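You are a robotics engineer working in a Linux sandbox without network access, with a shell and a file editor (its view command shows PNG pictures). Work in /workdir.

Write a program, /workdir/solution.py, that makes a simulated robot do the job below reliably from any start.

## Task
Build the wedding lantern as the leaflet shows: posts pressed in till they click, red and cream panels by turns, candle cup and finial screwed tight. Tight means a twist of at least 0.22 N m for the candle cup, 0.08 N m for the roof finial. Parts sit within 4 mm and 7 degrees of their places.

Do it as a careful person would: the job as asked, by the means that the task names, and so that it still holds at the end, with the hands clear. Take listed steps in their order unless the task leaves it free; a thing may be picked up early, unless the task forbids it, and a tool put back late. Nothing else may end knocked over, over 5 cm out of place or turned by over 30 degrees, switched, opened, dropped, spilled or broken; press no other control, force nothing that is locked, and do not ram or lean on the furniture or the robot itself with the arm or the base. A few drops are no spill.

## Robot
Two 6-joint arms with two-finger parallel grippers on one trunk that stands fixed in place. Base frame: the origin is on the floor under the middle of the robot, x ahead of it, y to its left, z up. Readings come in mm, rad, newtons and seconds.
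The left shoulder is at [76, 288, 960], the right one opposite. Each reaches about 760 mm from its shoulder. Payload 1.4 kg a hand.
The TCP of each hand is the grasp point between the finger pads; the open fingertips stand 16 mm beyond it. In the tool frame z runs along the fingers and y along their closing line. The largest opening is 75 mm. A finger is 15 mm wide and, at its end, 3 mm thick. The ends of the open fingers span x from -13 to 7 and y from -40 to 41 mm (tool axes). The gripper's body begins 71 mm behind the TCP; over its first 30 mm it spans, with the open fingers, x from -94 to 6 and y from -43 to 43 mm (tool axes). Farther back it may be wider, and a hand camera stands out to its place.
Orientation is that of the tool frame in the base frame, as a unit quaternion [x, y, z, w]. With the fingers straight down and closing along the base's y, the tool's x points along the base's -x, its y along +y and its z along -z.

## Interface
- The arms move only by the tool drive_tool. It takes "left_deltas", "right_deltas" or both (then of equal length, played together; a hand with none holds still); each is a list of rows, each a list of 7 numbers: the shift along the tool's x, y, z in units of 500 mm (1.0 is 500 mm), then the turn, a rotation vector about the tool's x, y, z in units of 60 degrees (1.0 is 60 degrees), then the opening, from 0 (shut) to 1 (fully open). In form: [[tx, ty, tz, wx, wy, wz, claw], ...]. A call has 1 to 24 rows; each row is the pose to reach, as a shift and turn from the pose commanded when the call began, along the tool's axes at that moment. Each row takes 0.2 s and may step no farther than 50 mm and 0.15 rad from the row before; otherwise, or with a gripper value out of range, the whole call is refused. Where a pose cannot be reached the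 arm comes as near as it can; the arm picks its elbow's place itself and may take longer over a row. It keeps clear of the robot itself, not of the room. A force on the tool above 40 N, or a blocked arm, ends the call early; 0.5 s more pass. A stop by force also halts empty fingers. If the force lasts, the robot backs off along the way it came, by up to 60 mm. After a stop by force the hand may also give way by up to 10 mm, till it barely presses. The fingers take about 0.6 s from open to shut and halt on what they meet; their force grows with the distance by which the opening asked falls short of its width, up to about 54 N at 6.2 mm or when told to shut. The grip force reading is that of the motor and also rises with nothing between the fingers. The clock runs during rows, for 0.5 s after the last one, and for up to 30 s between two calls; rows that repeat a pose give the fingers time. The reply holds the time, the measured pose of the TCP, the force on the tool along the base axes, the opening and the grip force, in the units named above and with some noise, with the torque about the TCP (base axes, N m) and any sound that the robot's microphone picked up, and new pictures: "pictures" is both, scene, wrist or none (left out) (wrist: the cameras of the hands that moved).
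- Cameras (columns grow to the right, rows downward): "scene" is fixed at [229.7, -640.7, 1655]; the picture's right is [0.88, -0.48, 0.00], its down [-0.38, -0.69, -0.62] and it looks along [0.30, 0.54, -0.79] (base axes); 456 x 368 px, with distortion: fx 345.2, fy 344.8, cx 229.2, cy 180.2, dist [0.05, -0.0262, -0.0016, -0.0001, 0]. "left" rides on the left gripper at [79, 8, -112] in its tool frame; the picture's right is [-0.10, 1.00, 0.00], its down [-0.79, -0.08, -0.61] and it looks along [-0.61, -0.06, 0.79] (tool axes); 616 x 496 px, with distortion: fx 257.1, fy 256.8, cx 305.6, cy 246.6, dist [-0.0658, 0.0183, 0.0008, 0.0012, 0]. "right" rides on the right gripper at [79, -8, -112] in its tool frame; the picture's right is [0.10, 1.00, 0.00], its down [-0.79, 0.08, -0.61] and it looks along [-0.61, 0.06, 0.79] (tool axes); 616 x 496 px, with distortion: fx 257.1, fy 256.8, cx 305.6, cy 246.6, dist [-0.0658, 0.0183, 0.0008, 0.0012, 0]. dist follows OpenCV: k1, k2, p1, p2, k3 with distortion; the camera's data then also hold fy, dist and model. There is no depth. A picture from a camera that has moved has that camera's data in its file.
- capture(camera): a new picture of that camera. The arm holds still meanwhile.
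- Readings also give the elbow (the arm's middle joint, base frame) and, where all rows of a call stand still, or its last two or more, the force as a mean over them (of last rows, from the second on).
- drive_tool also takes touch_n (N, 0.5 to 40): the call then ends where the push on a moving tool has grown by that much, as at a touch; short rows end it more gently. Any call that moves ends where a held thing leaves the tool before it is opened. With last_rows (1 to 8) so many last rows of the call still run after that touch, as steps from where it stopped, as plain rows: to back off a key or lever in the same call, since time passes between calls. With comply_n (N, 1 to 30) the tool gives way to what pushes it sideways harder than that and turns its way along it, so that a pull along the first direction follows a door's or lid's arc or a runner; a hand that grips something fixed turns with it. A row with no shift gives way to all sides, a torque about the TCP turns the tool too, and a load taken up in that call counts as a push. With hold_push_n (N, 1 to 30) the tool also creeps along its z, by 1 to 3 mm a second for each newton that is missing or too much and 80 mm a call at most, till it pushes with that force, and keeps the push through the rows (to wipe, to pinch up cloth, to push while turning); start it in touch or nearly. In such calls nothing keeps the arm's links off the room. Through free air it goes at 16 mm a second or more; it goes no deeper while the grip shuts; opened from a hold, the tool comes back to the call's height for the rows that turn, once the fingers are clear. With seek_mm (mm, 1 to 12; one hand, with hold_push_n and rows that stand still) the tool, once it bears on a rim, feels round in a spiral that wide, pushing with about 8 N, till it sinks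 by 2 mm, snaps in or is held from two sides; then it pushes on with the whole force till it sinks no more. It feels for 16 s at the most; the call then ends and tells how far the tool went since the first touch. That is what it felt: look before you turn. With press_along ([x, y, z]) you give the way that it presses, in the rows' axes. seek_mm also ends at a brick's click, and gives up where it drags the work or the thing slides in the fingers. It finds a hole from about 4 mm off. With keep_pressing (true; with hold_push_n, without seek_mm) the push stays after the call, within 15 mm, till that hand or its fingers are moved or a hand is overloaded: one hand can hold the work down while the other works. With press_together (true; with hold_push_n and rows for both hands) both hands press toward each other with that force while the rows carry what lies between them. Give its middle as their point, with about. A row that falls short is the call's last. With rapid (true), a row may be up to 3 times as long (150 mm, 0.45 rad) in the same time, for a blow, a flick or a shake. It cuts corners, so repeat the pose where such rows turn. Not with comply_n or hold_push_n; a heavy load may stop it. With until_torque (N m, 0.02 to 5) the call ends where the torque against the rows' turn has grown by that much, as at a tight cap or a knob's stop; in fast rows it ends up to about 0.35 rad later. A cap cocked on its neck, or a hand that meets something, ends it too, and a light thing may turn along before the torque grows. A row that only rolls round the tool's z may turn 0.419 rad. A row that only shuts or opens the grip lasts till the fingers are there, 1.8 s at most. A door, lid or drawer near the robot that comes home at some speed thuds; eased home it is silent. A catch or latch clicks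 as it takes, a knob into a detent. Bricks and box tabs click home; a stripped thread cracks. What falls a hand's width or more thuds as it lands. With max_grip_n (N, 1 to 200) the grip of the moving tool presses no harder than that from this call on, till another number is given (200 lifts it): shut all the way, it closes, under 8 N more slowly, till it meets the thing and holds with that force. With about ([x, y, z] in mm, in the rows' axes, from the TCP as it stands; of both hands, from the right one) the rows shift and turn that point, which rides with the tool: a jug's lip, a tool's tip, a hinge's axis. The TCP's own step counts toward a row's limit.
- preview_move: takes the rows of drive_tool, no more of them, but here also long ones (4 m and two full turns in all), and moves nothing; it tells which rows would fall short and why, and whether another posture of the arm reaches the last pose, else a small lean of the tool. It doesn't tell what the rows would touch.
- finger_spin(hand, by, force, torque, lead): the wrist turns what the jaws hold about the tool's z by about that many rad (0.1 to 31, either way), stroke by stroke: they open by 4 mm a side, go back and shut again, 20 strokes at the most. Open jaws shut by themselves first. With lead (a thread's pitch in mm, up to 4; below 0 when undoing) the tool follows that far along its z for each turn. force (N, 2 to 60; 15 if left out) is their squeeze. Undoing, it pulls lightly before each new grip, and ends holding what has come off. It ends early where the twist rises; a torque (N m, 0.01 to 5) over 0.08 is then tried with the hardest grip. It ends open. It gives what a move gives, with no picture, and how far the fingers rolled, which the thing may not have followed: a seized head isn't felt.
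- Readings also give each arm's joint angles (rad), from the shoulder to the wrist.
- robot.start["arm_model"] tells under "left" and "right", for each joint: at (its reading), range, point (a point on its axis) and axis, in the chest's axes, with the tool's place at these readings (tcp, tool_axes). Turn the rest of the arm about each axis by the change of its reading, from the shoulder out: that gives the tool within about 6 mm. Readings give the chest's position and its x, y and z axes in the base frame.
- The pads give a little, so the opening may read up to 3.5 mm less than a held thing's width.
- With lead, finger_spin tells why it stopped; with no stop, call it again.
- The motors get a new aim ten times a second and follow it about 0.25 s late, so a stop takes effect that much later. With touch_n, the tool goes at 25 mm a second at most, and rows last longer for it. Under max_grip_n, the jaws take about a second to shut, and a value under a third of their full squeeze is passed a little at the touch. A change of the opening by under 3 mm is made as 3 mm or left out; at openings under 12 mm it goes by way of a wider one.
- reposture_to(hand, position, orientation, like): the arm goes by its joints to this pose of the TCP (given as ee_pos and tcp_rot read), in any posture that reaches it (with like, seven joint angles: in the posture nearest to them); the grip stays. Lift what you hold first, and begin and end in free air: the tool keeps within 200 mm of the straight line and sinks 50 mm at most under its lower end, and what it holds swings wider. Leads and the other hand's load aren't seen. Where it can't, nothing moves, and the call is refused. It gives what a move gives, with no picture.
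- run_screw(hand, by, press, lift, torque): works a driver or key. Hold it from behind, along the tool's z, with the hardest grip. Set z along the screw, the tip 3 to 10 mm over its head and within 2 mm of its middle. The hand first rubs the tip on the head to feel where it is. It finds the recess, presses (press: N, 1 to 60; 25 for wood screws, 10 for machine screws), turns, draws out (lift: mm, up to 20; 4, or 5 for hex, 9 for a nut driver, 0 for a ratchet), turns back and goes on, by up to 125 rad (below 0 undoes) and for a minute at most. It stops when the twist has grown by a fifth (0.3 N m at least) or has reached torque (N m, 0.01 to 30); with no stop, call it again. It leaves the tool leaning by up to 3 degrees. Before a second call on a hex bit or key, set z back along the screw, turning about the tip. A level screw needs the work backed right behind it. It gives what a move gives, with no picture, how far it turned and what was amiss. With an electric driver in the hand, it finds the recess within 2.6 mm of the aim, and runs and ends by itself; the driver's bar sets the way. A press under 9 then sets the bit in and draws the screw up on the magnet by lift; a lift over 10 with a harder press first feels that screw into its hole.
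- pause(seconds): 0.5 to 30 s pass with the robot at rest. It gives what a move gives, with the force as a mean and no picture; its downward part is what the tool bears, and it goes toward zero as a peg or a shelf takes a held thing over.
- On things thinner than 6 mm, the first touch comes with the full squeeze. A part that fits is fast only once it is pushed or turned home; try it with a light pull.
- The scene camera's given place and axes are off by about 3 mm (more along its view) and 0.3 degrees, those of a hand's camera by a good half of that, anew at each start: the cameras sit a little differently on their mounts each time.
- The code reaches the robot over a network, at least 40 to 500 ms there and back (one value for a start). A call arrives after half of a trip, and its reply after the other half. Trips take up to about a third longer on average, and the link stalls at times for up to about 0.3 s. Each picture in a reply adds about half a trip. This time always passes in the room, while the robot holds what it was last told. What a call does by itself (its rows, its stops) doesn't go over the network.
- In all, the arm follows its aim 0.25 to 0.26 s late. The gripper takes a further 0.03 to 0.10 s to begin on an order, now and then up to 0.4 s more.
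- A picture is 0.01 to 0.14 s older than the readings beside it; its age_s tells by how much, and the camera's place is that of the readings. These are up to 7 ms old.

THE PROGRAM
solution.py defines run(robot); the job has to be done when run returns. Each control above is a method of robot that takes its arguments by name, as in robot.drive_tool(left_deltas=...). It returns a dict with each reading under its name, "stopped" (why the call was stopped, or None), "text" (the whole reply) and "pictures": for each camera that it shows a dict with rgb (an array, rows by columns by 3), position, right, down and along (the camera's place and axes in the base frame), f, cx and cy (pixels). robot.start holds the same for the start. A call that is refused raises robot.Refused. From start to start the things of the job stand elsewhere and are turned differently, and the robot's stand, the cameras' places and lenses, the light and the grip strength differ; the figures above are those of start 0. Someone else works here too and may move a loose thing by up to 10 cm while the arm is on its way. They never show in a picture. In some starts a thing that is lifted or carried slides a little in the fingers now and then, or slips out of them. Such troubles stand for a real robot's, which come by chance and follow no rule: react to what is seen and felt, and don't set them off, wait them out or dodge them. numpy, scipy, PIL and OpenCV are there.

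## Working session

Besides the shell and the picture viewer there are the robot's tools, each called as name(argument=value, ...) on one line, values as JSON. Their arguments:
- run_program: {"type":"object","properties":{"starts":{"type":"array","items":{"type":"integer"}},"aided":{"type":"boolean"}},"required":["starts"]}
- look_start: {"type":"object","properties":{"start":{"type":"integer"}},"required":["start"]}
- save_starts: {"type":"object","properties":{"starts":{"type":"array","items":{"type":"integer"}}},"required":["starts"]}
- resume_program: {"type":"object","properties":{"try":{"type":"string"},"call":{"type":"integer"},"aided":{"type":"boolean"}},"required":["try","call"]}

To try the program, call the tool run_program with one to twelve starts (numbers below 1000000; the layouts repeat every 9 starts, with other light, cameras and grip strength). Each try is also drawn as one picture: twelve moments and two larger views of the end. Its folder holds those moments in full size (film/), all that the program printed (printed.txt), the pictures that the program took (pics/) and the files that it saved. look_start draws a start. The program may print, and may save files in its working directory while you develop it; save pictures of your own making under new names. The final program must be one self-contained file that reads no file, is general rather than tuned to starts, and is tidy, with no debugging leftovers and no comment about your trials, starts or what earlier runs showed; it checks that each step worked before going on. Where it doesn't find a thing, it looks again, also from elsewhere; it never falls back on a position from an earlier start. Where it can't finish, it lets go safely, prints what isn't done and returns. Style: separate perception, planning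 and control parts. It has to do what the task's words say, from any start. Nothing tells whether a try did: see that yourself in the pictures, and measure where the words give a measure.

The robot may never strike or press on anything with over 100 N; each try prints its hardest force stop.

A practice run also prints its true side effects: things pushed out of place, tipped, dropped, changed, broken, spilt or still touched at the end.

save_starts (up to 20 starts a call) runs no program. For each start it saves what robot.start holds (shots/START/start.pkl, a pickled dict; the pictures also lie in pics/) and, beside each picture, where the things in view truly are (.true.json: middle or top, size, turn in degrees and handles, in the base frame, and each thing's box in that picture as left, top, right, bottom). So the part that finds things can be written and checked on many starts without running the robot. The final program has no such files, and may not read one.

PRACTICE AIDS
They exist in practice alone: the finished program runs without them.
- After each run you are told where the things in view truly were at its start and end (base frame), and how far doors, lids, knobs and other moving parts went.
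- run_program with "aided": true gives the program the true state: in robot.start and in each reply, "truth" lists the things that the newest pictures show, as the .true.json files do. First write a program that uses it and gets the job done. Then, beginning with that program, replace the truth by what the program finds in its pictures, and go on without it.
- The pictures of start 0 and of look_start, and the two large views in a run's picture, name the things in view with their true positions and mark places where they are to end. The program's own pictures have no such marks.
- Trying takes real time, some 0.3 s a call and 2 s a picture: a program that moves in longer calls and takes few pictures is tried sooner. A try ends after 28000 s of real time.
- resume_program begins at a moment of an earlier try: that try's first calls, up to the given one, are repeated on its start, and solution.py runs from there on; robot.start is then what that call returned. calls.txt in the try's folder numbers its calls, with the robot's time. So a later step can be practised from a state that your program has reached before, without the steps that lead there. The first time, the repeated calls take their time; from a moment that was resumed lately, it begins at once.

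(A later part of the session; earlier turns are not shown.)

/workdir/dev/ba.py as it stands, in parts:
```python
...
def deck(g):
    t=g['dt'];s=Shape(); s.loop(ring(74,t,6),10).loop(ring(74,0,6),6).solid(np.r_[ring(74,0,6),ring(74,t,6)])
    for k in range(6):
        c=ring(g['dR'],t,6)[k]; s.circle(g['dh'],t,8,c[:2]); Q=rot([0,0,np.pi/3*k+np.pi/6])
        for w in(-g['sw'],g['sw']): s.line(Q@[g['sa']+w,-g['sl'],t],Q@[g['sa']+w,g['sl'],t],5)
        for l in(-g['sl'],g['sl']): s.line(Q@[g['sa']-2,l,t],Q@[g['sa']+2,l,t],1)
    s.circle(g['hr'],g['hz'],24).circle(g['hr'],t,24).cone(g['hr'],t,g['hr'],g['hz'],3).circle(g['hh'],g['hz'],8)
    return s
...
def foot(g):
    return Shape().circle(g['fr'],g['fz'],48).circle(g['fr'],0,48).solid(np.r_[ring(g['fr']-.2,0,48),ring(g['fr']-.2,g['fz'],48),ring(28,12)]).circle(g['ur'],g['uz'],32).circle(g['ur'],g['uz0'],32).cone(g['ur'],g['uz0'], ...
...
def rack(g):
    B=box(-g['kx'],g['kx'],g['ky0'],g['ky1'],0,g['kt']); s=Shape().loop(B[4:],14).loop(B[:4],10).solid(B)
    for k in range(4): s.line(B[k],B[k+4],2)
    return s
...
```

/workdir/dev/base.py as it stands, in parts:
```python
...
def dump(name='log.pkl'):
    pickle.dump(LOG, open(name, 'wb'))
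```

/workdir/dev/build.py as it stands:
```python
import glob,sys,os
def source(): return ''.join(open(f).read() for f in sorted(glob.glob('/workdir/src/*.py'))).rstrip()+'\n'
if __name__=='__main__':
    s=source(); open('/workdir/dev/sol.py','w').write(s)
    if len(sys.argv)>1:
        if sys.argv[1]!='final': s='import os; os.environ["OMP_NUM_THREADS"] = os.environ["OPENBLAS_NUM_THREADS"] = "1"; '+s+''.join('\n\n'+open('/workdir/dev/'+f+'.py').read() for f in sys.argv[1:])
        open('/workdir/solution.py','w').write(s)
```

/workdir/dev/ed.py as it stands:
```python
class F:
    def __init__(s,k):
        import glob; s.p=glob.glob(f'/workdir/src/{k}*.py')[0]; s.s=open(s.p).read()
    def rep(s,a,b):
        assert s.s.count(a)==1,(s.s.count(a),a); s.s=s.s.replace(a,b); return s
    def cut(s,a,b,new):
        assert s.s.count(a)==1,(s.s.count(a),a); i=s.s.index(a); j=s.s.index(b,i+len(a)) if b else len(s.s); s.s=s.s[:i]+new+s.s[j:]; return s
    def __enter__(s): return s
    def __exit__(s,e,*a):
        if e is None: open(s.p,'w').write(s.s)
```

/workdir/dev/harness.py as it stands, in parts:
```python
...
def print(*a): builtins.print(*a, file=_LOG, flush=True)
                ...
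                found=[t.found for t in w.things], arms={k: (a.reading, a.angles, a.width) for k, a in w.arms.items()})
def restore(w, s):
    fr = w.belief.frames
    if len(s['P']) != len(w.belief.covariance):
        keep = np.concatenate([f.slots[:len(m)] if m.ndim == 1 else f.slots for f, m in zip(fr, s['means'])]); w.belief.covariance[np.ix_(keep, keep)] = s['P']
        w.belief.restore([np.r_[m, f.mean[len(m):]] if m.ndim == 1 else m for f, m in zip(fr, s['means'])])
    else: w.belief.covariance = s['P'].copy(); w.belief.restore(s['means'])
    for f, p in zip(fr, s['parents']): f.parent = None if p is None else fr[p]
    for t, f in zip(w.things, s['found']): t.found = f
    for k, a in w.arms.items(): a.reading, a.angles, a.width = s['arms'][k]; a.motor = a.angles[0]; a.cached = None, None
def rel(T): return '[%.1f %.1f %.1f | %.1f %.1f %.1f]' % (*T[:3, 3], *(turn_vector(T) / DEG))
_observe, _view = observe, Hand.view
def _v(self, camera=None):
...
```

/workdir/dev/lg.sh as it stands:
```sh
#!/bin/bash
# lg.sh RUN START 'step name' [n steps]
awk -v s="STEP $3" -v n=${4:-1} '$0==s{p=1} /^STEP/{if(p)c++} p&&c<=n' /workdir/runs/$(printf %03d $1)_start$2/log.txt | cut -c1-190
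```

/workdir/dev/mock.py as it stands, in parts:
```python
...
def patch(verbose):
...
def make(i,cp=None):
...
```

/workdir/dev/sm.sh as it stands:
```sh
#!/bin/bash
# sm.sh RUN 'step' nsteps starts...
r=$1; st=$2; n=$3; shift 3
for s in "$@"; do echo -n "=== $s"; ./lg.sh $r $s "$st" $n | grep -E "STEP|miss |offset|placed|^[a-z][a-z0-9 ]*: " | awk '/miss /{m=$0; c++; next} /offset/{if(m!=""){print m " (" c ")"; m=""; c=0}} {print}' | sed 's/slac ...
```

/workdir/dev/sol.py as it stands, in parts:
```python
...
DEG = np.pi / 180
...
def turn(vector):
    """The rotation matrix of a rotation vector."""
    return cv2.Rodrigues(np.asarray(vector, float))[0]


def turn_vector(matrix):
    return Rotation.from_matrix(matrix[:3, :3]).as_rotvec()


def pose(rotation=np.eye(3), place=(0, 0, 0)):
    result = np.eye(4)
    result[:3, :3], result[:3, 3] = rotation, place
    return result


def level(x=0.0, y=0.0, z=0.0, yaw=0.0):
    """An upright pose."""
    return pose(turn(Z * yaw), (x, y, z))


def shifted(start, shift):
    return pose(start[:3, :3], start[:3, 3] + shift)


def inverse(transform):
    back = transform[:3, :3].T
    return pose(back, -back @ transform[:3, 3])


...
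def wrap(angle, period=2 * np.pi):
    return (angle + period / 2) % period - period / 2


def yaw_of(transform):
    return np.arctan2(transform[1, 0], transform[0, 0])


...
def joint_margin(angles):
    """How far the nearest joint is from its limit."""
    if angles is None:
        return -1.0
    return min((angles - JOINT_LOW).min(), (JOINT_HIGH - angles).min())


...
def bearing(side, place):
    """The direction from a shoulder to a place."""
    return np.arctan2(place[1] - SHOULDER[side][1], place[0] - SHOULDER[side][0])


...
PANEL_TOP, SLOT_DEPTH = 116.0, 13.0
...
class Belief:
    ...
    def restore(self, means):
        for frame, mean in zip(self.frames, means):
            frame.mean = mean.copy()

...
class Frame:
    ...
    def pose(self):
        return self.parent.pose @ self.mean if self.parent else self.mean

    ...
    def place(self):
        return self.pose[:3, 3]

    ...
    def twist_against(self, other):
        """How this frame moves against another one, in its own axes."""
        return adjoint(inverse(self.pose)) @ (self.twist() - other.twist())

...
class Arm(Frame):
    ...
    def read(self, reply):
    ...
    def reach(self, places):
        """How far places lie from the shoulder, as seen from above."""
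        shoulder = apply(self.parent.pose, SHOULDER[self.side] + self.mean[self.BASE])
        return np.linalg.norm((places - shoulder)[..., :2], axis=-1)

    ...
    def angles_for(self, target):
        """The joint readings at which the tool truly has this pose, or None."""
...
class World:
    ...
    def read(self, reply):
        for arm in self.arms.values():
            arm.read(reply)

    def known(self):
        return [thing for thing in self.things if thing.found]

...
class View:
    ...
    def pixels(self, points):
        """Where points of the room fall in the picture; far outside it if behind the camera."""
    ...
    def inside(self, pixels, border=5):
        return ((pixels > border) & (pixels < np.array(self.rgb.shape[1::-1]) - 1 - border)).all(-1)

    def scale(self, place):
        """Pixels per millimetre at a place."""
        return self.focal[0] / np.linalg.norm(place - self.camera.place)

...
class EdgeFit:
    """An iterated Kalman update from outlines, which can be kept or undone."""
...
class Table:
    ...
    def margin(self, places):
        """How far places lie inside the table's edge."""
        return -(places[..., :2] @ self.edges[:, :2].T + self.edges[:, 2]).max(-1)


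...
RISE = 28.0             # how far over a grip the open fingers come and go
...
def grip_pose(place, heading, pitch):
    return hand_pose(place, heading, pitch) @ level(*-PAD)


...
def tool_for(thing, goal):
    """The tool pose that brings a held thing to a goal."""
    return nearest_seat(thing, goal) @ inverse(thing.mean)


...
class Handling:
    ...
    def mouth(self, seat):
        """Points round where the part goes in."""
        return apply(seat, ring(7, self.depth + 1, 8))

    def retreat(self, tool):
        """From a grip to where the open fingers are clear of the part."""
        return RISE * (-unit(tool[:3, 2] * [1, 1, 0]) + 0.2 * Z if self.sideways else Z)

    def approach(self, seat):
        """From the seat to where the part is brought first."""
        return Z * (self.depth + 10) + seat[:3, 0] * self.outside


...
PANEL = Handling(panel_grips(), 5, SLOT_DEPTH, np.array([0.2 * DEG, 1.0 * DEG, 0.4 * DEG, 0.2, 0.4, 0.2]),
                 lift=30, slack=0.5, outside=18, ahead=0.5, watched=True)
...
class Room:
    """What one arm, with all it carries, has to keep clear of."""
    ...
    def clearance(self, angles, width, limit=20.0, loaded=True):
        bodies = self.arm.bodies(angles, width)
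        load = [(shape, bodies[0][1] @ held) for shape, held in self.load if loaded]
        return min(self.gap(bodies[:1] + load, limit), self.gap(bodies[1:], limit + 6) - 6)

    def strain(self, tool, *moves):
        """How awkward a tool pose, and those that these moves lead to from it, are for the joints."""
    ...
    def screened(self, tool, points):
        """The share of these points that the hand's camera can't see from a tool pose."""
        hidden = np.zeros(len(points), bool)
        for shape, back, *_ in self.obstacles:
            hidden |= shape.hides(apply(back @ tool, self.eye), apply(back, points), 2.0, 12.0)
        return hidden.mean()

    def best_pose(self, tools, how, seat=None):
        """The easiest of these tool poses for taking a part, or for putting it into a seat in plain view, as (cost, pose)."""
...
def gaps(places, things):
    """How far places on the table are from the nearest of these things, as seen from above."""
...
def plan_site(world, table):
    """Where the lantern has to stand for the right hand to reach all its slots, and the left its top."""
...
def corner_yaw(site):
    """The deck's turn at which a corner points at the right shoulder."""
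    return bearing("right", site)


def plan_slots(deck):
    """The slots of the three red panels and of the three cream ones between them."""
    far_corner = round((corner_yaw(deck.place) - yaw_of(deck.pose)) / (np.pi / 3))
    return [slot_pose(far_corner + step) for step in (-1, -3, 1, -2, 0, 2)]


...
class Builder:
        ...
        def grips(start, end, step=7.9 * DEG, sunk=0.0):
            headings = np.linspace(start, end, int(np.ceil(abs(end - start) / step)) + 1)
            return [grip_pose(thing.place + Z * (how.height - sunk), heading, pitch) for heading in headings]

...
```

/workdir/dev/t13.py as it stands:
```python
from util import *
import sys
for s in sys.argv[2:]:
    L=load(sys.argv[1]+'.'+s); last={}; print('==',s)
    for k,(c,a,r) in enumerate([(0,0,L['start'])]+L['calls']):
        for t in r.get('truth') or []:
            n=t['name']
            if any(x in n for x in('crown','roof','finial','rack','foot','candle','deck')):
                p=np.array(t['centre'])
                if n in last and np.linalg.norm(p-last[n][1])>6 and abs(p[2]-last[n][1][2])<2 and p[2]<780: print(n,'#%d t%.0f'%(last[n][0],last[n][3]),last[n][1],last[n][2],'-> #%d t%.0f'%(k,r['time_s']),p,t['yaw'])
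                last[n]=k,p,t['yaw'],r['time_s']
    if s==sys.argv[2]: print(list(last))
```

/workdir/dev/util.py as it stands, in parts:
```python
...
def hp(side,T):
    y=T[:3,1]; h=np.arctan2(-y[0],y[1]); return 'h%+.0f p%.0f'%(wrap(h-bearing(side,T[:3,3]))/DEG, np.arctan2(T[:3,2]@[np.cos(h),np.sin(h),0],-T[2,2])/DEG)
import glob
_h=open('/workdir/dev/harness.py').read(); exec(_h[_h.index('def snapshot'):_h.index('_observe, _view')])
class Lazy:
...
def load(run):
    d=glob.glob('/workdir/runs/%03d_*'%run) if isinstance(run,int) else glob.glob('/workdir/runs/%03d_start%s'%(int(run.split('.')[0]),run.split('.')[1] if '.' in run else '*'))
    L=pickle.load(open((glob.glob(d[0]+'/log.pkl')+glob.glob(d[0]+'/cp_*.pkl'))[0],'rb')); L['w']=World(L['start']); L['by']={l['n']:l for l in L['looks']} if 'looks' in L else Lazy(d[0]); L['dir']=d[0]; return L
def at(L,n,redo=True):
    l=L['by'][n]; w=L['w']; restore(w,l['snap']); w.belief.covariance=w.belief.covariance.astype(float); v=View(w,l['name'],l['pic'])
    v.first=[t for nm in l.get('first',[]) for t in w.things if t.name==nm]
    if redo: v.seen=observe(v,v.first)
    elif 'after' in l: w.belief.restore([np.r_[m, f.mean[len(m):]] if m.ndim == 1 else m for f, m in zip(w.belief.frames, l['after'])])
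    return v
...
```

```bash
cd /workdir/dev; ./lg.sh 27 37 'the deck' 1 | head -30; cat > t23.py <<'EOF'
from mock import *
import glob
patch(False)
exec(open('harness.py').read().split('def restore')[1].join(['def restore','']).split('_observe, _view')[0])
import mock; mock.restore=restore
b=make(0,sys.argv[1]); w=b.world
print('arm errs',{k:a.mean[:12]/DEG for k,a in w.arms.items()})
print('foot',w.foot.place,'reach',w.arms['right'].reach(w.foot.place),w.arms['left'].reach(w.foot.place),'rack',rel(w.rack.pose), 'gap', gaps(w.foot.place[None],[w.rack]), 'margin', b.table.margin(w.foot.place[None]), 'site', plan_site(w,b.table), 'yaw off', wrap(corner_yaw(w.deck.place)-yaw_of(w.deck.pose),np.pi/3)/DEG)
for p,slot in zip(w.panels,plan_slots(w.deck)):
    if p.parent is not w.rack: continue
    room=Room(w,'right',[p],with_other_arm=False); goal=w.deck.pose@slot
    put=[room.best_pose([goal@g for g in gr],PANEL,goal)[0] for _,gr in PANEL.grips]
    st=[min(room.strain(goal@g,PANEL.approach(goal),Z*RISE) for g in gr) for _,gr in PANEL.grips]
    take=[room.best_pose([p.pose@g for g in gr],PANEL)[0] for _,gr in PANEL.grips]
    put,take,st=[np.array(x).reshape(-1,6).min(1) for x in (put,take,st)]
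    print(p.name,'reach',round(w.arms['right'].reach(p.place)),round(w.arms['right'].reach(goal[:3,3]))); print('  put ',put); print('  strn',st); print('  take',take)
    if len(sys.argv)>2:
      for k in range(1,96,6):
        gr=PANEL.grips[k][1]
        qs=[room.arm.angles_for(goal@g) for g in gr]; q=max(qs,key=joint_margin); print(k//6*5-30, None if q is None else q/DEG, round(joint_margin(q),2), None if q is None else round(room.clearance(q,21,8,False),1))
      break
EOF
OMP_NUM_THREADS=1 python3 t23.py 027_start28/cp_s15 v
```

```text
STEP the deck
  look #14 left deck True n229 a0.95 d[-2.  -1.3 -1.7] seen 5 missed [] 0.2s
  look #16 left deck True n216 a0.96 d[-0.1  1.  -0.7] seen 5 missed [] 0.2s
   width 29.2 #18
  look #22 left seen 8 missed ['foot'] 0.3s
  look #23 right seen 8 missed ['foot'] 0.3s
     match [3.0 -5.2 -2.0 | -13.4 -7.8 -0.0]
     held True [19.9 -0.1 33.4 | -65.7 -132.9 19.8] 29.2
the deck: the place of the deck is out of reach
   width 29.2 #24
the deck: the place of the deck is out of reach
   width 29.2 #25
the deck: the place of the deck is out of reach
   width 29.2 #26
the deck: the place of the deck is out of reach
   width 29.2 #27
the deck: the place of the deck is out of reach
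   width 29.2 #28
the deck: the place of the deck is out of reach
   width 29.2 #29
the deck: the place of the deck is out of reach
   width 29.2 #30
the deck: the place of the deck is out of reach
FAILED the deck
arm errs {'left': array([-1.35, -0.03,  0.08,  3.02, -1.24,  0.33,  0.  ,  0.39,  0.19,  0.94,  0.2 ,  0.  ]), 'right': array([ 1.17, -0.01,  0.01, -0.92,  0.73, -0.27,  0.  ,  0.34, -0.08,  0.54,  0.19,  0.  ])}
foot [492.35 -84.67 740.31] reach 491.7900973794488 580.29310455707 rack [489.1 -327.5 739.6 | -0.0 0.2 -102.6] gap [82.7] margin [75.11] site [490. -85. 740.] yaw off 6.601114916441596
cream panel 2 reach 408 538
  put  [inf inf inf inf inf inf inf inf inf inf inf inf inf inf inf inf]
  strn [inf inf inf inf inf inf inf inf inf inf inf inf inf inf inf inf]
  take [ inf  inf  inf  inf  inf 1.05 0.02 0.   0.   0.   0.   0.   0.   0.   0.   0.  ]
-30 [ 40.58  59.45  47.13  69.65 118.44 -99.61] 0.32 -2.2
-25 [  39.25   60.36   43.05   73.16  113.43 -100.64] 0.26 -2.2
-20 [  37.84   62.     37.79   77.29  108.43 -101.76] 0.19 0.7
-15 [  36.36   64.9    30.29   82.59  103.47 -102.98] 0.08 2.9
-10 None -1.0 None
-5 None -1.0 None
0 None -1.0 None
5 None -1.0 None
10 None -1.0 None
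15 None -1.0 None
20 None -1.0 None
25 None -1.0 None
30 None -1.0 None
35 [ 33.99  63.75  30.44  76.62 122.51  72.  ] 0.08 6.2
40 [ 35.54  60.42  38.35  71.26 127.54  72.78] 0.22 5.0
45 [ 37.05  58.35  44.02  66.99 132.6   73.47] 0.32 4.4
```

```bash
cd /workdir/dev; ./sm.sh 27 'the candle' 1 28 33 35 38; ./sm.sh 27 'red panel 1' 1 33;  ./lg.sh 27 33 'red panel 1' | grep held; OMP_NUM_THREADS=1 python3 t13.py 27 28 30 31 36 37 2>&1 | cut -c1-200 | head -40
```

```text
=== 28
 the candle 
     !the candle isn't where it was miss 0.19 [-0.1 -0.1 0.8 | -0.4 -0.2 -11.0] (4) [1.4 -0.3 12.3 | -0.4 -0.3 -11.0] [-1.5 -1.4  1.4] [2.0 -0.2 12.5 | -0.3 -1.0 -11.1] [-4.8 -2.   7.7] 
     !the candle doesn't go in miss 0.28 [0.2 0.0 -0.7 | 0.1 0.1 -19.8] (4) [-1.0 0.2 8.9 | 0.2 0.7 -19.9] [0.5 0.  0.9] [0.5 0.1 1.8 | 0.3 -0.2 -19.9] [-1.2 -0.7  0.5] 

=== 33
 the candle miss 0.53 [0.1 0.3 -0.7 | 0.1 0.1 -20.0] (3) [5.3 0.2 15.6 | 0.3 -1.6 -20.0] [-2.3 -1.8  2.8] [8.1 0.2 15.7 | 0.4 -2.1 -20.0] [-1.3 -0.9  4.5] 
     !the candle doesn't go in miss 0.22 [-0.4 -0.1 0.4 | -0.2 -0.1 -20.1] (2) [0.3 0.1 13.5 | -0.2 0.2 -20.0] [-2.2 -1.4  3.8] [0.2 0.1 13.3 | -0.2 -0.2 -20.1] [-3.1 -2.1 10. ] 
     !the candle doesn't go in miss 0.31 [-0.5 -0.1 -0.2 | -0.4 0.1 -10.7] (4) [-0.4 -0.2 13.3 | -0.3 0.2 -10.7] [-2.7 -1.7  8.1] [-1.6 -0.4 12.9 | -1.2 4.3 -10.6] [-4.7 -2.3 11.5] 
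     !the candle doesn't go in miss 0.32 [-0.1 0.5 -1.2 | -0.2 -0.3 -40.0] (4) [2.5 -0.5 13.6 | -0.1 -0.6 -40.2] [-2.1 -1.4  0.9] [3.8 -1.2 13.8 | -0.2 -0.9 -40.4] [-5.3 -2.5  3.9] 
     !the candle doesn't go in miss 0.52 [0.4 0.1 2.4 | -0.3 -0.1 -20.4] (2) [-1.4 0.1 8.6 | -0.4 1.1 -20.3] [-1.2  0.   0.1] [-0.9 0.1 1.4 | -0.4 1.0 -20.3] [-0.5  0.1  3.9] 

=== 35
 the candle miss 0.59 [-0.6 0.6 -1.9 | 0.1 -0.1 -20.3] (3) [0.2 -1.1 13.1 | -0.3 -0.4 -20.2] [ 0.3 -0.1  4. ] [0.1 -0.9 12.9 | -0.5 -0.5 -20.2] [-1.1  0.7  8.5] 
     !the candle doesn't go in miss 0.41 [-0.5 0.5 1.1 | 0.0 -0.1 -20.2] (2) [-0.2 -0.3 9.2 | 0.1 -0.0 -20.2] [1.2 0.1 0. ] [-0.1 -0.4 1.8 | 0.3 0.1 -20.2] [-0.5 -0.2  3.5] 

=== 38
 the candle miss 0.58 [0.2 0.9 -0.2 | 0.3 -0.0 60.1] (5) [1.0 0.3 12.3 | 0.2 -0.5 60.0] [-0.3  1.1  1.4] [1.3 0.7 12.5 | 0.2 -1.1 60.1] [-1.7  0.8  7.5] 
     !the candle doesn't go in miss 0.31 [-0.1 -0.1 1.6 | 0.0 0.1 60.2] (3) [-0.4 -0.1 11.2 | 0.0 0.4 60.2] [-3.4  2.3  6.2] [-0.2 0.1 11.5 | 0.1 0.1 60.1] [-5.6  3.   8.8] 
     !the candle doesn't go in miss 0.50 [0.1 -0.1 0.4 | -0.3 -0.1 60.1] (3) [0.3 0.0 13.4 | -0.3 -0.1 60.1] [-5.2  4.6  4.7] [1.8 1.0 14.7 | -0.4 -0.9 60.2] [-2.6  3.2  7.8] 
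     !the candle doesn't go in miss 0.50 [-0.0 -1.0 0.9 | 0.2 0.1 50.4] (2) [0.4 -0.3 13.0 | 0.1 -0.2 50.3] [-4.2  3.5  3.3] [-0.8 -1.0 6.3 | 0.2 -0.1 50.4] [-0.1 -0.9  0.4] [-0.5 -0.5 1.7 | 0.3 -0.1 50.5] [-2.1  1.6  0.7] 

=== 33
 red panel 1 miss 0.37 [-0.2 0.4 -0.5 | 0.7 0.2 0.2] (7) [-0.4 1.7 14.3 | 1.8 0.4 -0.4] [ 1.2 -3.3  9. ] 
     !the red panel 1 doesn't go in miss 0.48 [0.8 0.2 1.4 | 0.6 0.1 0.2] (4) [0.2 1.5 14.6 | 1.8 0.2 -0.2] [ 3.6 -2.4 10.7] 
     !the red panel 1 doesn't go in miss 0.10 [0.2 0.1 -0.7 | 0.6 -0.1 0.2] (5) [-0.5 1.3 15.0 | 1.9 0.3 -0.4] [ 4.2 -2.9  8.7] 
     !the red panel 1 doesn't go in miss 0.41 [0.5 -0.7 -0.3 | 0.4 -0.2 -0.0] (6) [-0.4 0.4 14.8 | 1.7 0.1 -0.2] [ 4.3 -3.7 10.3] 
     !the red panel 1 doesn't go in miss 0.15 [0.1 -0.1 -0.8 | 0.3 0.1 0.0] (4) [0.4 1.6 15.0 | 1.7 0.1 -0.3] [ 1.7 -2.4  7.6] 
     !the red panel 1 doesn't go in miss 0.23 [0.0 -0.0 -1.2 | 0.4 0.0 -0.1] (11) [-0.1 0.1 8.9 | 0.6 -0.1 -0.1] [0.9 0.1 0.5] [0.1 0.1 2.5 | 0.5 -0.2 -0.2] [-0.4 -0.1  3.7] [0.3 0.0 2.0 | 0.6 -0.2 -0.3] [ 0.3 -0.3  7.5] placed 0.

     held True [75.4 -0.1 73.6 | 100.0 -99.7 -43.1] 4.0
     held True [75.2 -0.2 73.5 | 100.2 -99.9 -42.9] 4.0
     held True [75.3 -0.2 73.5 | 100.2 -99.9 -42.9] 4.0
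     held True [75.4 -0.2 73.5 | 100.1 -99.8 -43.0] 4.0
     held True [75.6 -0.2 73.4 | 99.9 -99.6 -43.2] 4.0
     held True [75.4 -0.2 73.5 | 100.1 -99.8 -43.0] 4.0
== 28
battery candle #48 t89 [491. -55. 768.] -98.0 -> #49 t92 [534. -23. 768.] -98.0
['lantern deck', 'battery candle', 'lantern crown', 'lantern roof', 'candle cup']
== 30
lantern deck #11 t27 [499. 120. 756.] -108.0 -> #12 t30 [524.  93. 756.] -108.0
lantern deck #15 t34 [529.  94. 756.] -108.0 -> #16 t36 [535.  95. 756.] -108.0
lantern deck #17 t37 [536.  92. 756.] -108.0 -> #18 t38 [546.  87. 756.] -109.0
lantern deck #21 t42 [545.  86. 756.] -109.0 -> #22 t44 [551.  87. 756.] -109.0
candle cup #65 t111 [456.  11. 758.] -100.0 -> #66 t112 [462.   4. 758.] -79.0
candle cup #95 t190 [453.  14. 759.] -111.0 -> #96 t191 [461.   4. 758.] -78.0
== 31
candle cup #52 t128 [461.  -2. 754.] -83.0 -> #53 t132 [456.  76. 754.] -90.0
roof finial #28 t81 [ 441. -127.  757.] -111.0 -> #754 t1573 [473. 101. 757.] -91.0
== 36
== 37
```

```bash
cd /workdir/dev; ./lg.sh 27 30 'the deck' 2 | grep -v -E "miss |twist|height" | head -48 | cut -c1-150; cat t13.py t16.py
```

```text
STEP the deck
  look #13 right deck True n249 a0.96 d[ 23.5 -24.8  -1.7] seen 1 missed ['roof', 'crown'] 0.3s
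  look #15 right deck True n233 a0.92 d[13.6 -8.8 -2.1] seen 1 missed ['roof', 'crown'] 0.3s
   width 0.0 #17
the deck: the fingers missed the deck
  look #21 right deck True n241 a0.86 d[20.9 -9.   1.5] seen 1 missed ['roof', 'crown'] 0.3s
  look #23 right deck True n222 a0.79 d[ 9.8 -3.9 -2. ] seen 1 missed ['roof', 'crown'] 0.3s
   width 29.2 #25
  look #29 right seen 2 missed [] 0.2s
  look #30 left seen 4 missed [] 0.2s
     match [-1.3 -1.1 2.0 | 0.4 -0.4 -0.0]
     held True [18.3 0.3 32.8 | 46.9 -133.2 -17.0] 29.2
  look #32 right foot True n28 a0.78 d[-3.9 10.6  1. ] deck True n195 a0.98 d[ 0.1  0.  -0. ] seen 3 missed ['rack'] 0.3s
  look #33 left foot True n108 a0.77 d[ 0.  -0.1 -0.1] deck False n206 a0.29 d[ 0.  -0.1 -0.1] seen 4 missed ['deck'] 0.2s
  look #35 right foot True n28 a0.91 d[-2.6  5.8  0.3] deck True n194 a1.00 d[ 0.  0. -0.] seen 3 missed ['rack'] 0.2s
  look #36 left foot True n106 a0.77 d[ 0. -0. -0.] deck False n208 a0.27 d[ 0. -0. -0.] seen 4 missed ['deck'] 0.2s
  look #38 right foot True n28 a0.91 d[-0.6  0.6  0.1] deck True n194 a0.99 d[ 0.  0. -0.] seen 3 missed [] 0.2s
  look #39 left foot True n106 a0.78 d[ 0. -0. -0.] deck False n208 a0.32 d[ 0. -0. -0.] seen 4 missed ['deck'] 0.2s
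  look #41 right foot True n29 a0.73 d[0.  0.5 0.5] deck True n194 a1.00 d[-0. -0. -0.] seen 3 missed [] 0.2s
  look #42 left foot True n106 a0.78 d[ 0. -0. -0.] deck False n209 a0.28 d[-0.  0. -0.] seen 4 missed ['deck'] 0.2s
  look #44 right foot True n28 a0.87 d[-1.4  3.7 -0.5] deck True n194 a0.98 d[-0. -0.  0.] seen 3 missed [] 0.2s
  look #45 left foot True n104 a0.80 d[ 0. -0. -0.] deck False n208 a0.24 d[ 0. -0.  0.] seen 4 missed ['deck'] 0.1s
     offset [-0.6 -3.7 38.6 | 0.3 0.0 -59.4] [ 0.6 -0.6 -1.9]
  look #47 right foot True n27 a0.48 d[-2.8  1.9 -3.2] deck True n194 a1.00 d[-0. -0.  0.] seen 3 missed [] 0.2s
  look #48 left foot True n102 a0.83 d[ 0.  -0.1  0. ] deck False n208 a0.29 d[-0. -0.  0.] seen 4 missed ['deck'] 0.2s
     offset [2.9 -1.7 36.1 | -0.1 -0.1 -59.2] [-0.4  0.3 -1.3]
  look #50 right foot True n42 a0.64 d[-2.4  2.5 -5.3] deck True n189 a0.99 d[-0. -0.  0.] seen 3 missed [] 0.3s
  look #51 left foot True n52 a0.77 d[-0.  -0.1 -0.1] deck True n200 a0.56 d[-1.  -0.3 -0.2] seen 5 missed [] 0.2s
     offset [0.7 -1.7 6.2 | -0.1 -0.2 -59.5] [ 0.1  0.4 -0.5]
  look #53 right foot True n47 a0.55 d[-3.4  1.1 -3.2] deck True n185 a0.99 d[-0. -0.  0.] seen 3 missed [] 0.3s
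  look #54 left foot True n50 a0.76 d[ 0. -0. -0.] deck False n200 a0.24 d[ 0. -0. -0.] seen 4 missed ['deck'] 0.2s
     offset [2.9 -1.9 0.9 | 0.2 0.0 -59.3] [-0.2 -0.2 -1.3]
  look #57 right foot None n15 a0.47 d[-0.9 -0.4 -1.7] seen 1 missed [] 0.1s
  look #58 left foot None n59 a0.68 d[ 0. -0. -0.] seen 3 missed [] 0.1s
== checkpoint s1 call 58 t 95.7 94.7
   cpu 7.5 23:53:50
STEP the candle cup
  look #62 right candle cup True n94 a0.95 d[-6.8  9.5 -3.6] seen 5 missed [] 0.2s
  look #64 right candle cup False n96 a0.22 d[-3.8  4.  -0.3] seen 4 missed ['candle cup'] 0.2s
   width 22.6 #66
the candle cup: the fingers missed the candle cup
  look #70 right candle cup False n98 a0.25 d[-0.9  1.5  0.7] seen 4 missed ['candle cup'] 0.2s
the candle cup: the candle cup isn't where it was
  look #71 right seen 4 missed [] 0.2s
  look #74 left seen 4 missed [] 0.2s
   confirmed candle cup None [450.3 17.9 740.0 | -0.0 -0.0 0.0]
  look #77 right candle cup False n97 a0.26 d[ 0.4  1.1 -2.8] seen 4 missed ['candle cup'] 0.2s
the candle cup: the candle cup isn't where it was
from util import *
import sys
for s in sys.argv[2:]:
    L=load(sys.argv[1]+'.'+s); last={}; print('==',s)
    for k,(c,a,r) in enumerate([(0,0,L['start'])]+L['calls']):
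        for t in r.get('truth') or []:
            n=t['name']
            if any(x in n for x in('crown','roof','finial','rack','foot','candle','deck')):
                p=np.array(t['centre'])
                if n in last and np.linalg.norm(p-last[n][1])>6 and abs(p[2]-last[n][1][2])<2 and p[2]<780: print(n,'#%d t%.0f'%(last[n][0],last[n][3]),last[n][1],last[n][2],'-> #%d t%.0f'%(k,r['time_s']),p,t['yaw'])
                last[n]=k,p,t['yaw'],r['time_s']
    if s==sys.argv[2]: print(list(last))
from util import *
import sys
L=load(sys.argv[1]); w=L['w']
for n in L['by']:
    if int(sys.argv[2])<=n<=int(sys.argv[3]):
        l=L['by'][n]; v=at(L,n,False); a=w.arms[l['name']]
        tr=[(t['centre'],t['yaw'],t['tilt']) for t in l['truth'] if 'deck' in t['name']]
        print(n,l['name'],tr,w.deck.place,round(yaw_of(w.deck.pose)/DEG,1),'q',np.round(a.angles/DEG),'off',a.mean[:6]/DEG,'dr',a.mean[12:18]/DEG,'base',a.mean[18:21])
```

```bash
cd /workdir/dev; sed -n 31,80p util.py; cat > t24.py <<'EOF'
from util import *
import sys
out=[]
for s in sys.argv[2:]:
    L=load(sys.argv[1]+'.'+s); w=L['w']
    for n in L['by']:
        l=L['by'][n]
        if 'first' not in l or n<11: continue
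        at(L,n,False); cam=w.cameras[l['name']]; v=at(L,n,False)
        roots=[t for t in w.known() if t.parent is None and v.scale(t.place)>0.55 and v.inside(v.pixels(t.place))]
        pre={t:(inverse(cam.pose)@t.pose, t.twist_against(cam)) for t in roots}; P=w.belief.covariance.copy()
        w.belief.restore(l['after'])
        first=[t.root for t in w.things if t.name in l['first'] and t.root in pre] or sorted(roots,key=lambda t:-t.shape.radius*v.scale(t.place))
        for t in first[:1]:
            D=inverse(pre[t][0])@inverse(cam.pose)@t.pose; d=np.r_[turn_vector(D),D[:3,3]]; S=pre[t][1]@P@pre[t][1].T+np.diag(EdgeFit.MODEL_NOISE)
            out.append((int(s),n,l['name'],t.name,np.linalg.norm(d[3:5]),np.sqrt(d[3:5]@np.linalg.solve(S[3:5,3:5],d[3:5])),np.sqrt(d@np.linalg.solve(S,d))))
pickle.dump(out,open('/tmp/t24_%s.pkl'%sys.argv[2],'wb'))
EOF
(OMP_NUM_THREADS=1 python3 t24.py 27 28 29 30 31 32 33 & OMP_NUM_THREADS=1 python3 t24.py 27 34 35 36 37 38 39; wait); python3 - <<'EOF'
import pickle,numpy as np
o=pickle.load(open('/tmp/t24_28.pkl','rb'))+pickle.load(open('/tmp/t24_34.pkl','rb'))
a=np.array([x[4:] for x in o if x[0]!=30]); print(len(a),np.percentile(a,[50,90,99,99.7,100],axis=0).round(1).tolist())
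for x in o:
    if (x[4]>6 and x[5]>2.5) or x[5]>5: print(x[:4],np.round(x[4:],1))
EOF
```

```text
FIN=[(506,-158),(492,-100),(423,-119),(506,-190),(440,-129),(483,-169),(550,-177),(438,-85),(560,-101)]
def layout(i):
    s,tr=shot(i); w=World(s); tp=truth_poses(tr); tp['foot']=level(*FOOT[i%9],740); tp['finial']=level(*FIN[i%9],740)
    for n,T in tp.items(): getattr(w,n).put(None,T,np.zeros(6))
    for t in w.things: t.found=True
    for a in w.arms.values(): a.mean[:6]=np.array([0,-1.5,.5,3.4,0,0])*DEG; a.mean[18]=13
    return w
def hp(side,T):
    y=T[:3,1]; h=np.arctan2(-y[0],y[1]); return 'h%+.0f p%.0f'%(wrap(h-bearing(side,T[:3,3]))/DEG, np.arctan2(T[:3,2]@[np.cos(h),np.sin(h),0],-T[2,2])/DEG)
import glob
_h=open('/workdir/dev/harness.py').read(); exec(_h[_h.index('def snapshot'):_h.index('_observe, _view')])
class Lazy:
    def __init__(s,d): s.d=d
    def __iter__(s): return iter(sorted(int(f[-8:-4]) for f in glob.glob(s.d+'/looks/*.pkl')))
    def __getitem__(s,n):
        l=pickle.load(open(s.d+'/looks/%04d.pkl'%n,'rb')); l['pic']['rgb']=cv2.imdecode(l['pic']['rgb'],1); return l
def load(run):
    d=glob.glob('/workdir/runs/%03d_*'%run) if isinstance(run,int) else glob.glob('/workdir/runs/%03d_start%s'%(int(run.split('.')[0]),run.split('.')[1] if '.' in run else '*'))
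    L=pickle.load(open((glob.glob(d[0]+'/log.pkl')+glob.glob(d[0]+'/cp_*.pkl'))[0],'rb')); L['w']=World(L['start']); L['by']={l['n']:l for l in L['looks']} if 'looks' in L else Lazy(d[0]); L['dir']=d[0]; return L
def at(L,n,redo=True):
    l=L['by'][n]; w=L['w']; restore(w,l['snap']); w.belief.covariance=w.belief.covariance.astype(float); v=View(w,l['name'],l['pic'])
    v.first=[t for nm in l.get('first',[]) for t in w.things if t.name==nm]
    if redo: v.seen=observe(v,v.first)
    elif 'after' in l: w.belief.restore([np.r_[m, f.mean[len(m):]] if m.ndim == 1 else m for f, m in zip(w.belief.frames, l['after'])])
    return v
def label(im,s): cv2.putText(im,str(s),(3,14),0,.5,(0,255,255),1); return im
def rect(v,T,w,z0,z1,s=8,step=5,g=.6):
    e=apply(inverse(T),v.camera.place); d=unit(np.r_[-e[:2],0]); e=np.cross(d,Z)
    a=np.arange(-w,w,1/s); z=np.arange(z1,z0,-1/s); P=apply(T,a[None,:,None]*e+z[:,None,None]*Z)
    im=cv2.remap(v.rgb,v.pixels(P).astype(np.float32),None,cv2.INTER_CUBIC)[...,::-1]; im=(255*(np.clip(im,0,255)/255.)**g).astype(np.uint8).copy()
    for k in range(int(np.ceil(z0/step)*step),int(z1),step):
        y=int((z1-k)*s); cv2.line(im,(0,y),(10,y),(0,255,255)); cv2.putText(im,str(k),(12,y+4),0,.35,(0,0,255))
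    for k in range(-int(w/step)*step,int(w),step):
        x=int((k+w)*s); cv2.line(im,(x,im.shape[0]-10),(x,im.shape[0]),(0,255,255)); cv2.line(im,(x,0),(x,8),(0,255,255))
    return im
2783 [[0.0, 0.0, 0.0], [0.0, 0.0, 0.0], [0.0, 0.0, 0.0], [0.0, 0.0, 0.0], [0.0, 0.0, 0.0]]
```

```bash
cd /workdir/dev; sed -i "s/at(L,n,False); cam=w.cameras\[l\['name'\]\]; v=at(L,n,False)/restore(w,l['snap']); cam=w.cameras[l['name']]; v=View(w,l['name'],l['pic'])/" t24.py
(OMP_NUM_THREADS=1 python3 t24.py 27 28 29 30 31 32 33 & OMP_NUM_THREADS=1 python3 t24.py 27 34 35 36 37 38 39; wait); python3 - <<'EOF'
import pickle,numpy as np
o=pickle.load(open('/tmp/t24_28.pkl','rb'))+pickle.load(open('/tmp/t24_34.pkl','rb'))
a=np.array([x[4:] for x in o if x[0]!=30]); print(len(a),np.percentile(a,[50,90,99,99.7,100],axis=0).round(1).tolist())
print('; '.join('%d#%d %s %s %.0f/%.1f/%.1f'%(*x[:2],x[2][0],*x[3:]) for x in o if (x[4]>7 and x[5]>3) or x[5]>7)[:5000])
EOF
```

```text
2781 [[0.5, 0.3, 0.5], [1.8, 0.9, 1.2], [4.0, 1.4, 2.0], [5.7, 1.7, 2.5], [13.0, 13.0, 13.4]]
30#13 r deck 34/9.6/10.6; 30#15 r deck 16/6.3/8.7; 30#21 r deck 23/9.5/10.5; 30#23 r deck 11/5.0/9.6; 30#29 r foot 18/5.8/7.1; 30#32 r foot 11/4.2/4.5; 30#62 r candle cup 12/3.5/5.6; 30#93 r candle cup 8/3.8/4.2; 31#37 l foot 3/13.0/13.4; 38#80 l foot 13/3.3/4.9
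```

```bash
cd /workdir/dev; ./lg.sh 27 36 'the candle cup' | head -14 | cut -c1-140; cat > t25.py <<'EOF'
from util import *
import sys
L=load(sys.argv[1]); name=sys.argv[2]
for k,(c,a,r) in enumerate(L['calls'],1):
    if int(sys.argv[3])<=k<=int(sys.argv[4]):
        side='left' if 'left_deltas' in a else 'right'
        print(k,side[0],len(a.get(side+'_deltas',[])),'t',r['time_s'],r[side+'_ee_pos'],r[side+'_width'],[(t['centre'],t['yaw'],t['tilt']) for t in r.get('truth') or [] if name in t['name']][:2],r['stopped'] or '')
EOF
OMP_NUM_THREADS=1 python3 t25.py 27.37 deck 17 23; n=$(./lg.sh 27 36 'the candle cup' | grep -m1 "drive_tool stopped" | sed 's/ *#\([0-9]*\).*/\1/'); OMP_NUM_THREADS=1 python3 t25.py 27.36 cup $((n-2)) $((n+2)); grep -h "match" ../runs/027_start*/log.txt | tr -d '[]|' | awk '{m=sqrt($5*$5+$6*$6+$7*$7); t=sqrt($2*$2+$3*$3+$4*$4); if(m>4.2||t>6) print}' | head -20;  grep -c "" ../runs/027_start28/log.txt; for s in ../runs/027_start*; do grep -E "STEP|match" $s/log.txt | tr -d '[]|' | awk -v s=${s##*t} '/STEP/{st=$0;next}{m=sqrt($5*$5+$6*$6+$7*$7); t=sqrt($2*$2+$3*$3+$4*$4); if(m>4.2||t>6) print s, st}'; done
```

```text
STEP the candle cup
  look #47 right candle cup True n99 a0.97 d[-0.5  3.2  1.9] seen 4 missed [] 0.2s
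  look #49 right candle cup True n99 a0.97 d[-0.1 -0.4 -0.4] seen 4 missed [] 0.2s
   width 39.0 #51
   #53 drive_tool stopped in row 6 (right hand): the held thing left the tool; the commanded pose is now the measured one []
the candle cup: stopped in row 6 (right hand): the held thing left the tool; the commanded pose is now the measured one
   width 0.0 #54
  look #56 right seen 2 missed [] 0.2s
   confirmed candle cup None [483.5 37.3 739.8 | -0.0 0.0 0.0]
  look #60 right candle cup True n99 a0.96 d[ 0.4 -0.4  0.5] seen 4 missed [] 0.2s
  look #62 right candle cup True n99 a1.00 d[-0.3 -0.   0.4] seen 4 missed [] 0.2s
   width 38.7 #64
  look #68 right seen 2 missed [] 0.2s
  look #69 left seen 3 missed [] 0.2s
17 l 2 t 37.2 [556.5, 149.9, 784.9] 52.0 [([561.0, 153.0, 756.0], -98.0, 0)] 
18 l 1 t 38.7 [557.0, 150.0, 784.6] 29.2 [([560.0, 154.0, 757.0], -105.0, 0)] 
19 l 4 t 40.1 [552.7, 151.7, 795.0] 29.2 [([554.0, 155.0, 766.0], -105.0, 2)] 
20 l 22 t 45.2 [611.3, -77.1, 863.2] 29.2 [([616.0, -72.0, 827.0], -101.0, 14)] 
21 r 14 t 48.7 [438.7, -125.3, 890.6] 75.1 [([616.0, -72.0, 827.0], -101.0, 14)] 
22 l 1 t 49.5 [611.3, -77.1, 863.3] 29.2 [([616.0, -72.0, 827.0], -101.0, 14)] 
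23 r 1 t 50.3 [438.3, -125.1, 890.4] 75.1 [([616.0, -72.0, 827.0], -101.0, 14)] 
51 r 1 t 106.1 [485.2, 48.9, 778.4] 39.0 [([492.0, 38.0, 755.0], -107.0, 0)] 
52 r 4 t 107.9 [483.6, 47.3, 795.2] 39.0 [([489.0, 36.0, 770.0], -107.0, 1)] 
53 r 17 t 110.5 [484.6, 45.0, 863.4] 0.0 [([490.0, 37.0, 754.0], -103.0, 0)] stopped in row 6 (right hand): the held thing left the tool; the commanded pose is now the measured one
54 r 1 t 111.5 [484.6, 45.0, 863.4] 0.0 [([490.0, 37.0, 754.0], -103.0, 0)] 
55 r 1 t 112.8 [484.5, 45.1, 863.3] 16.1 [([490.0, 37.0, 754.0], -103.0, 0)] 
     match -2.1 -0.4 -0.7  -1.5 8.3 0.0
     match 3.0 -5.2 -2.0  -13.4 -7.8 -0.0
     match -2.4 1.4 -0.8  2.9 5.0 0.0
489
28 STEP the candle
37 STEP the deck
38 STEP the candle
```

```bash
cd /workdir/runs; grep -l "left the tool" */log.txt | while read f; do echo -n "$f: "; grep -E "STEP|^[a-z].*left the tool" $f | grep -B1 "left the tool" | grep STEP | tr '\n' ' '; grep -m1 -oE "#[0-9]+ drive_tool stopped in row [0-9]+ \((left|right) hand\): the held" $f; done; for s in 02[0-5]_start*; do [ -f $s/log.txt ] && grep -E "STEP|slip\?" $s/log.txt | awk -v s=$s '/STEP/{st=$0;next}{print s, st, $2,$3,$4,$5}'; done | grep -E "\(0\.[0-5]" | head -20
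```

```text
021_start0/log.txt: STEP the crown #827 drive_tool stopped in row 2 (left hand): the held
025_start11/log.txt: STEP the deck #29 drive_tool stopped in row 7 (right hand): the held
025_start17/log.txt: STEP bringing the lantern within reach #195 drive_tool stopped in row 6 (right hand): the held
027_start36/log.txt: STEP the candle cup #53 drive_tool stopped in row 6 (right hand): the held
022_start0 STEP the finial [(np.float64(0.76), 30), (0.0, 0)]
023_start1 STEP the deck [(np.float64(0.52), 200)] [22.2 -0.0
023_start2 STEP the deck [(np.float64(0.44), 189)] [17.9 -0.0
023_start2 STEP the deck [(np.float64(0.47), 189), (np.float64(0.79), 203)]
024_start1 STEP red panel 1 [(np.float64(0.9), 49), (np.float64(0.54), 52)]
024_start2 STEP the roof [(np.float64(0.56), 90), (np.float64(0.96), 51)]
024_start3 STEP the deck [(np.float64(0.95), 197), (np.float64(0.53), 199)]
024_start3 STEP the finial [(np.float64(0.86), 33), (np.float64(0.42), 15)]
024_start3 STEP the finial [(np.float64(0.76), 32), (0.0, 0)]
024_start4 STEP red panel 1 [(np.float64(0.9), 48), (np.float64(0.49), 49)]
024_start4 STEP red panel 1 [(np.float64(0.92), 49), (np.float64(0.43), 49)]
024_start4 STEP red panel 2 [(np.float64(0.83), 48), (np.float64(0.54), 50)]
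024_start5 STEP the finial [(np.float64(0.87), 35), (np.float64(0.56), 18)]
024_start6 STEP red panel 2 [(np.float64(0.88), 48), (np.float64(0.5), 52)]
024_start8 STEP cream panel 3 [(np.float64(1.0), 49), (np.float64(0.58), 24)]
024_start8 STEP cream panel 3 [(np.float64(1.0), 49), (np.float64(0.58), 24)]
024_start9 STEP cream panel 1 [(np.float64(0.73), 49), (np.float64(0.5), 56)]
024_start9 STEP cream panel 1 [(np.float64(0.86), 50), (np.float64(0.52), 58)]
025_start10 STEP the candle cup [(np.float64(0.55), 84)] [13.5 -0.0
025_start10 STEP end [(np.float64(0.5), 46)] [18.5 -0.1
```

```bash
cd /workdir/dev; python3 - <<'EOF'
from ed import F
with F('e') as f:
    f.rep('''            raised = shifted(tools[index], Z * approach[2] / 2)
            gap = min(self.clearance(self.arm.angles_for(tool), width, 8.0, loaded=False)
                      for tool in (tools[index], *([] if how.sideways else [raised]), shifted(tools[index], how.retreat(tools[index]))))
            cost += (8 - gap) ** 2 / 40
            if seat is not None:
                cost += 2 * self.screened(raised, how.mouth(seat))
            if gap > 1 and cost < best[0]:
                best = cost, tools[index]
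''','''            tool = tools[index]
            raised = tool if how.sideways else shifted(tool, Z * approach[2] / 2)
            stages = ((tool, how.width), (tool, how.opening), (raised, how.opening), (shifted(tool, how.retreat(tool)), how.opening))
            gap = min(self.clearance(self.arm.angles_for(where), width, 8.0, loaded=False) for where, width in stages)
            cost += (8 - gap) ** 2 / 40
            if seat is not None:
                cost += 2 * self.screened(raised, how.mouth(seat))
            if gap > 1 and cost < best[0]:
                best = cost, tool
''')
    f.rep('''best, approach, width = (np.inf, None), Z * RISE if seat is None else how.approach(seat), how.opening''','''best, approach = (np.inf, None), Z * RISE if seat is None else how.approach(seat)''')
EOF
python3 build.py; cat > t26.py <<'EOF'
from mock import *
import mock; mock.restore=restore
patch(False)
# closed-finger gap of the grips really used for far slots
for s in range(28,40):
  try:
    L=load('27.%d'%s); w=L['w']; o=[]
    txt=open(L['dir']+'/log.txt').read()
    for k,p in enumerate(w.panels):
        seg=txt.split('STEP '+p.name)[1].split('STEP')[0]
        n=int(seg.split('offset')[0].split('look #')[-1].split()[0]); at(L,n,False)
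        slot=w.deck.pose@plan_slots(w.deck)[k]; T=tool_for(p,slot); r=Room(w,'right',[p]); q=r.arm.angles_for(T)
        o.append('%s g%.1f e%.0f f%d'%(hp('right',T).split()[1],r.clearance(q,5,8,False),q[2]/DEG,seg.count("go in")))
    print(s,round(w.arms['right'].reach(w.foot.place)),' | '.join(o))
  except Exception as e: print(s,'-',o)
EOF
OMP_NUM_THREADS=1 python3 t26.py
```

```text
28 - ['p44 g1.2 e64 f0', 'p14 g6.1 e72 f0', 'p25 g6.4 e75 f0', 'p20 g5.6 e69 f0']
29 471 p40 g1.1 e63 f0 | p15 g4.6 e81 f0 | p15 g4.5 e67 f0 | p15 g4.2 e67 f0 | p40 g0.4 e62 f0 | p15 g4.7 e81 f0
30 468 p40 g0.1 e61 f0 | p15 g5.1 e81 f0 | p21 g6.8 e77 f0 | p19 g7.5 e74 f0 | p40 g2.1 e64 f0 | p15 g5.5 e81 f0
31 464 p40 g1.2 e63 f0 | p16 g5.4 e83 f0 | p20 g6.1 e78 f0 | p15 g5.0 e68 f0 | p35 g-0.0 e64 f1 | p15 g5.1 e82 f0
32 472 p44 g0.1 e68 f0 | p15 g5.0 e79 f0 | p20 g7.3 e74 f0 | p20 g6.6 e76 f0 | p45 g-0.9 e62 f0 | p16 g6.1 e80 f0
33 474 p45 g0.4 e62 f5 | p15 g4.9 e79 f0 | p20 g7.1 e75 f0 | p20 g5.8 e72 f0 | p40 g1.0 e64 f0 | p15 g6.4 e80 f0
34 477 p46 g0.0 e70 f0 | p15 g6.0 e78 f0 | p20 g5.7 e70 f0 | p20 g7.0 e74 f0 | p45 g-0.4 e56 f0 | p15 g4.7 e78 f0
35 484 p45 g-1.4 e60 f0 | p15 g5.7 e76 f0 | p20 g6.4 e71 f0 | p23 g7.2 e75 f0 | p45 g0.1 e61 f0 | p16 g5.1 e76 f0
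36 474 p40 g1.6 e68 f0 | p15 g4.4 e78 f0 | p20 g6.4 e71 f0 | p15 g4.8 e66 f0 | p45 g-0.7 e54 f0 | p15 g6.6 e78 f0
37 - []
38 465 p40 g1.6 e67 f0 | p16 g5.4 e83 f0 | p15 g6.0 e69 f1 | p15 g5.0 e68 f0 | p45 g1.0 e67 f0 | p16 g5.0 e83 f0
39 473 p45 g-1.0 e66 f0 | p15 g5.2 e79 f0 | p20 g7.3 e75 f0 | p20 g6.7 e76 f0 | p45 g2.6 e62 f0 | p15 g4.6 e79 f0
```

```bash
cd /workdir/dev; cat > t27.py <<'EOF'
from mock import *
import mock; mock.restore=restore
patch(False)
b=make(0,'027_start28/cp_s15'); w=b.world; p=w.panels[4]; arm=w.arms['right']
f0=w.foot.mean.copy(); u=turn(Z*bearing('right',w.foot.place))@X
def setf(reach,yaw): w.foot.mean=shifted(f0,u*(reach-491.8))@level(yaw=(6.6-yaw)*DEG)
for pitch in (25,30,35,40,45,50,55):
    o=[]
    for ahead,depth in itertools.product((5,10),(4,8,14)):
        setf(440,0); goal=w.deck.pose@plan_slots(w.deck)[4]; r=Room(w,'right',[p],False)
        g=grip_pose((0,ahead,PANEL_TOP-depth),np.pi/2,pitch*DEG); g=min([g,level(yaw=np.pi)@g],key=lambda g:r.strain(goal@g))
        gap=r.clearance(arm.angles_for(goal@g),5,8,False)
        for reach in range(440,530,2):
            setf(reach,0); goal=w.deck.pose@plan_slots(w.deck)[4]
            if r.strain(goal@g,PANEL.approach(goal),Z*RISE)==np.inf: break
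        o.append('%d/%d g%.1f r%d'%(ahead,depth,gap,reach-2))
    print(pitch,' | '.join(o))
for i in range(9):
    b=make(i); w=b.world; s=plan_site(w,b.table)[None]
    print(i,s[0,:2],'reach %.0f left %.0f margin %.0f gap %.0f'%(w.arms['right'].reach(s)[0],w.arms['left'].reach(s)[0],b.table.margin(s)[0],gaps(s,[w.rack])[0]))
EOF
OMP_NUM_THREADS=1 python3 t27.py
```

```text
25 5/4 g6.2 r454 | 5/8 g5.0 r456 | 5/14 g3.2 r460 | 10/4 g2.3 r454 | 10/8 g1.1 r454 | 10/14 g-0.3 r458
30 5/4 g7.0 r464 | 5/8 g6.3 r466 | 5/14 g4.9 r470 | 10/4 g2.5 r464 | 10/8 g2.2 r464 | 10/14 g1.0 r468
35 5/4 g7.9 r474 | 5/8 g7.4 r476 | 5/14 g5.3 r478 | 10/4 g3.0 r474 | 10/8 g2.5 r476 | 10/14 g2.5 r478
40 5/4 g7.3 r484 | 5/8 g5.7 r486 | 5/14 g2.9 r488 | 10/4 g3.7 r484 | 10/8 g3.5 r486 | 10/14 g3.1 r488
45 5/4 g4.8 r494 | 5/8 g3.1 r496 | 5/14 g0.8 r498 | 10/4 g4.0 r494 | 10/8 g4.1 r496 | 10/14 g2.5 r498
50 5/4 g2.3 r504 | 5/8 g0.8 r506 | 5/14 g-0.5 r508 | 10/4 g3.8 r504 | 10/8 g2.6 r506 | 10/14 g0.1 r508
55 5/4 g0.9 r514 | 5/8 g-0.5 r516 | 5/14 g-2.3 r518 | 10/4 g2.5 r514 | 10/8 g1.2 r516 | 10/14 g-0.6 r518
0 [475. -80.] reach 467 left 559 margin 84 gap 126
1 [490. -75.] reach 485 left 573 margin 74 gap 91
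2 [450. -50.] reach 466 left 530 margin 81 gap 126
3 [ 490. -120.] reach 468 left 583 margin 123 gap 129
4 [455. -60.] reach 468 left 523 margin 91 gap 125
5 [ 490. -105.] reach 471 left 587 margin 81 gap 120
6 [495. -80.] reach 468 left 586 margin 101 gap 128
7 [450. -40.] reach 472 left 522 margin 71 gap 98
8 [450. -40.] reach 479 left 519 margin 75 gap 102
```

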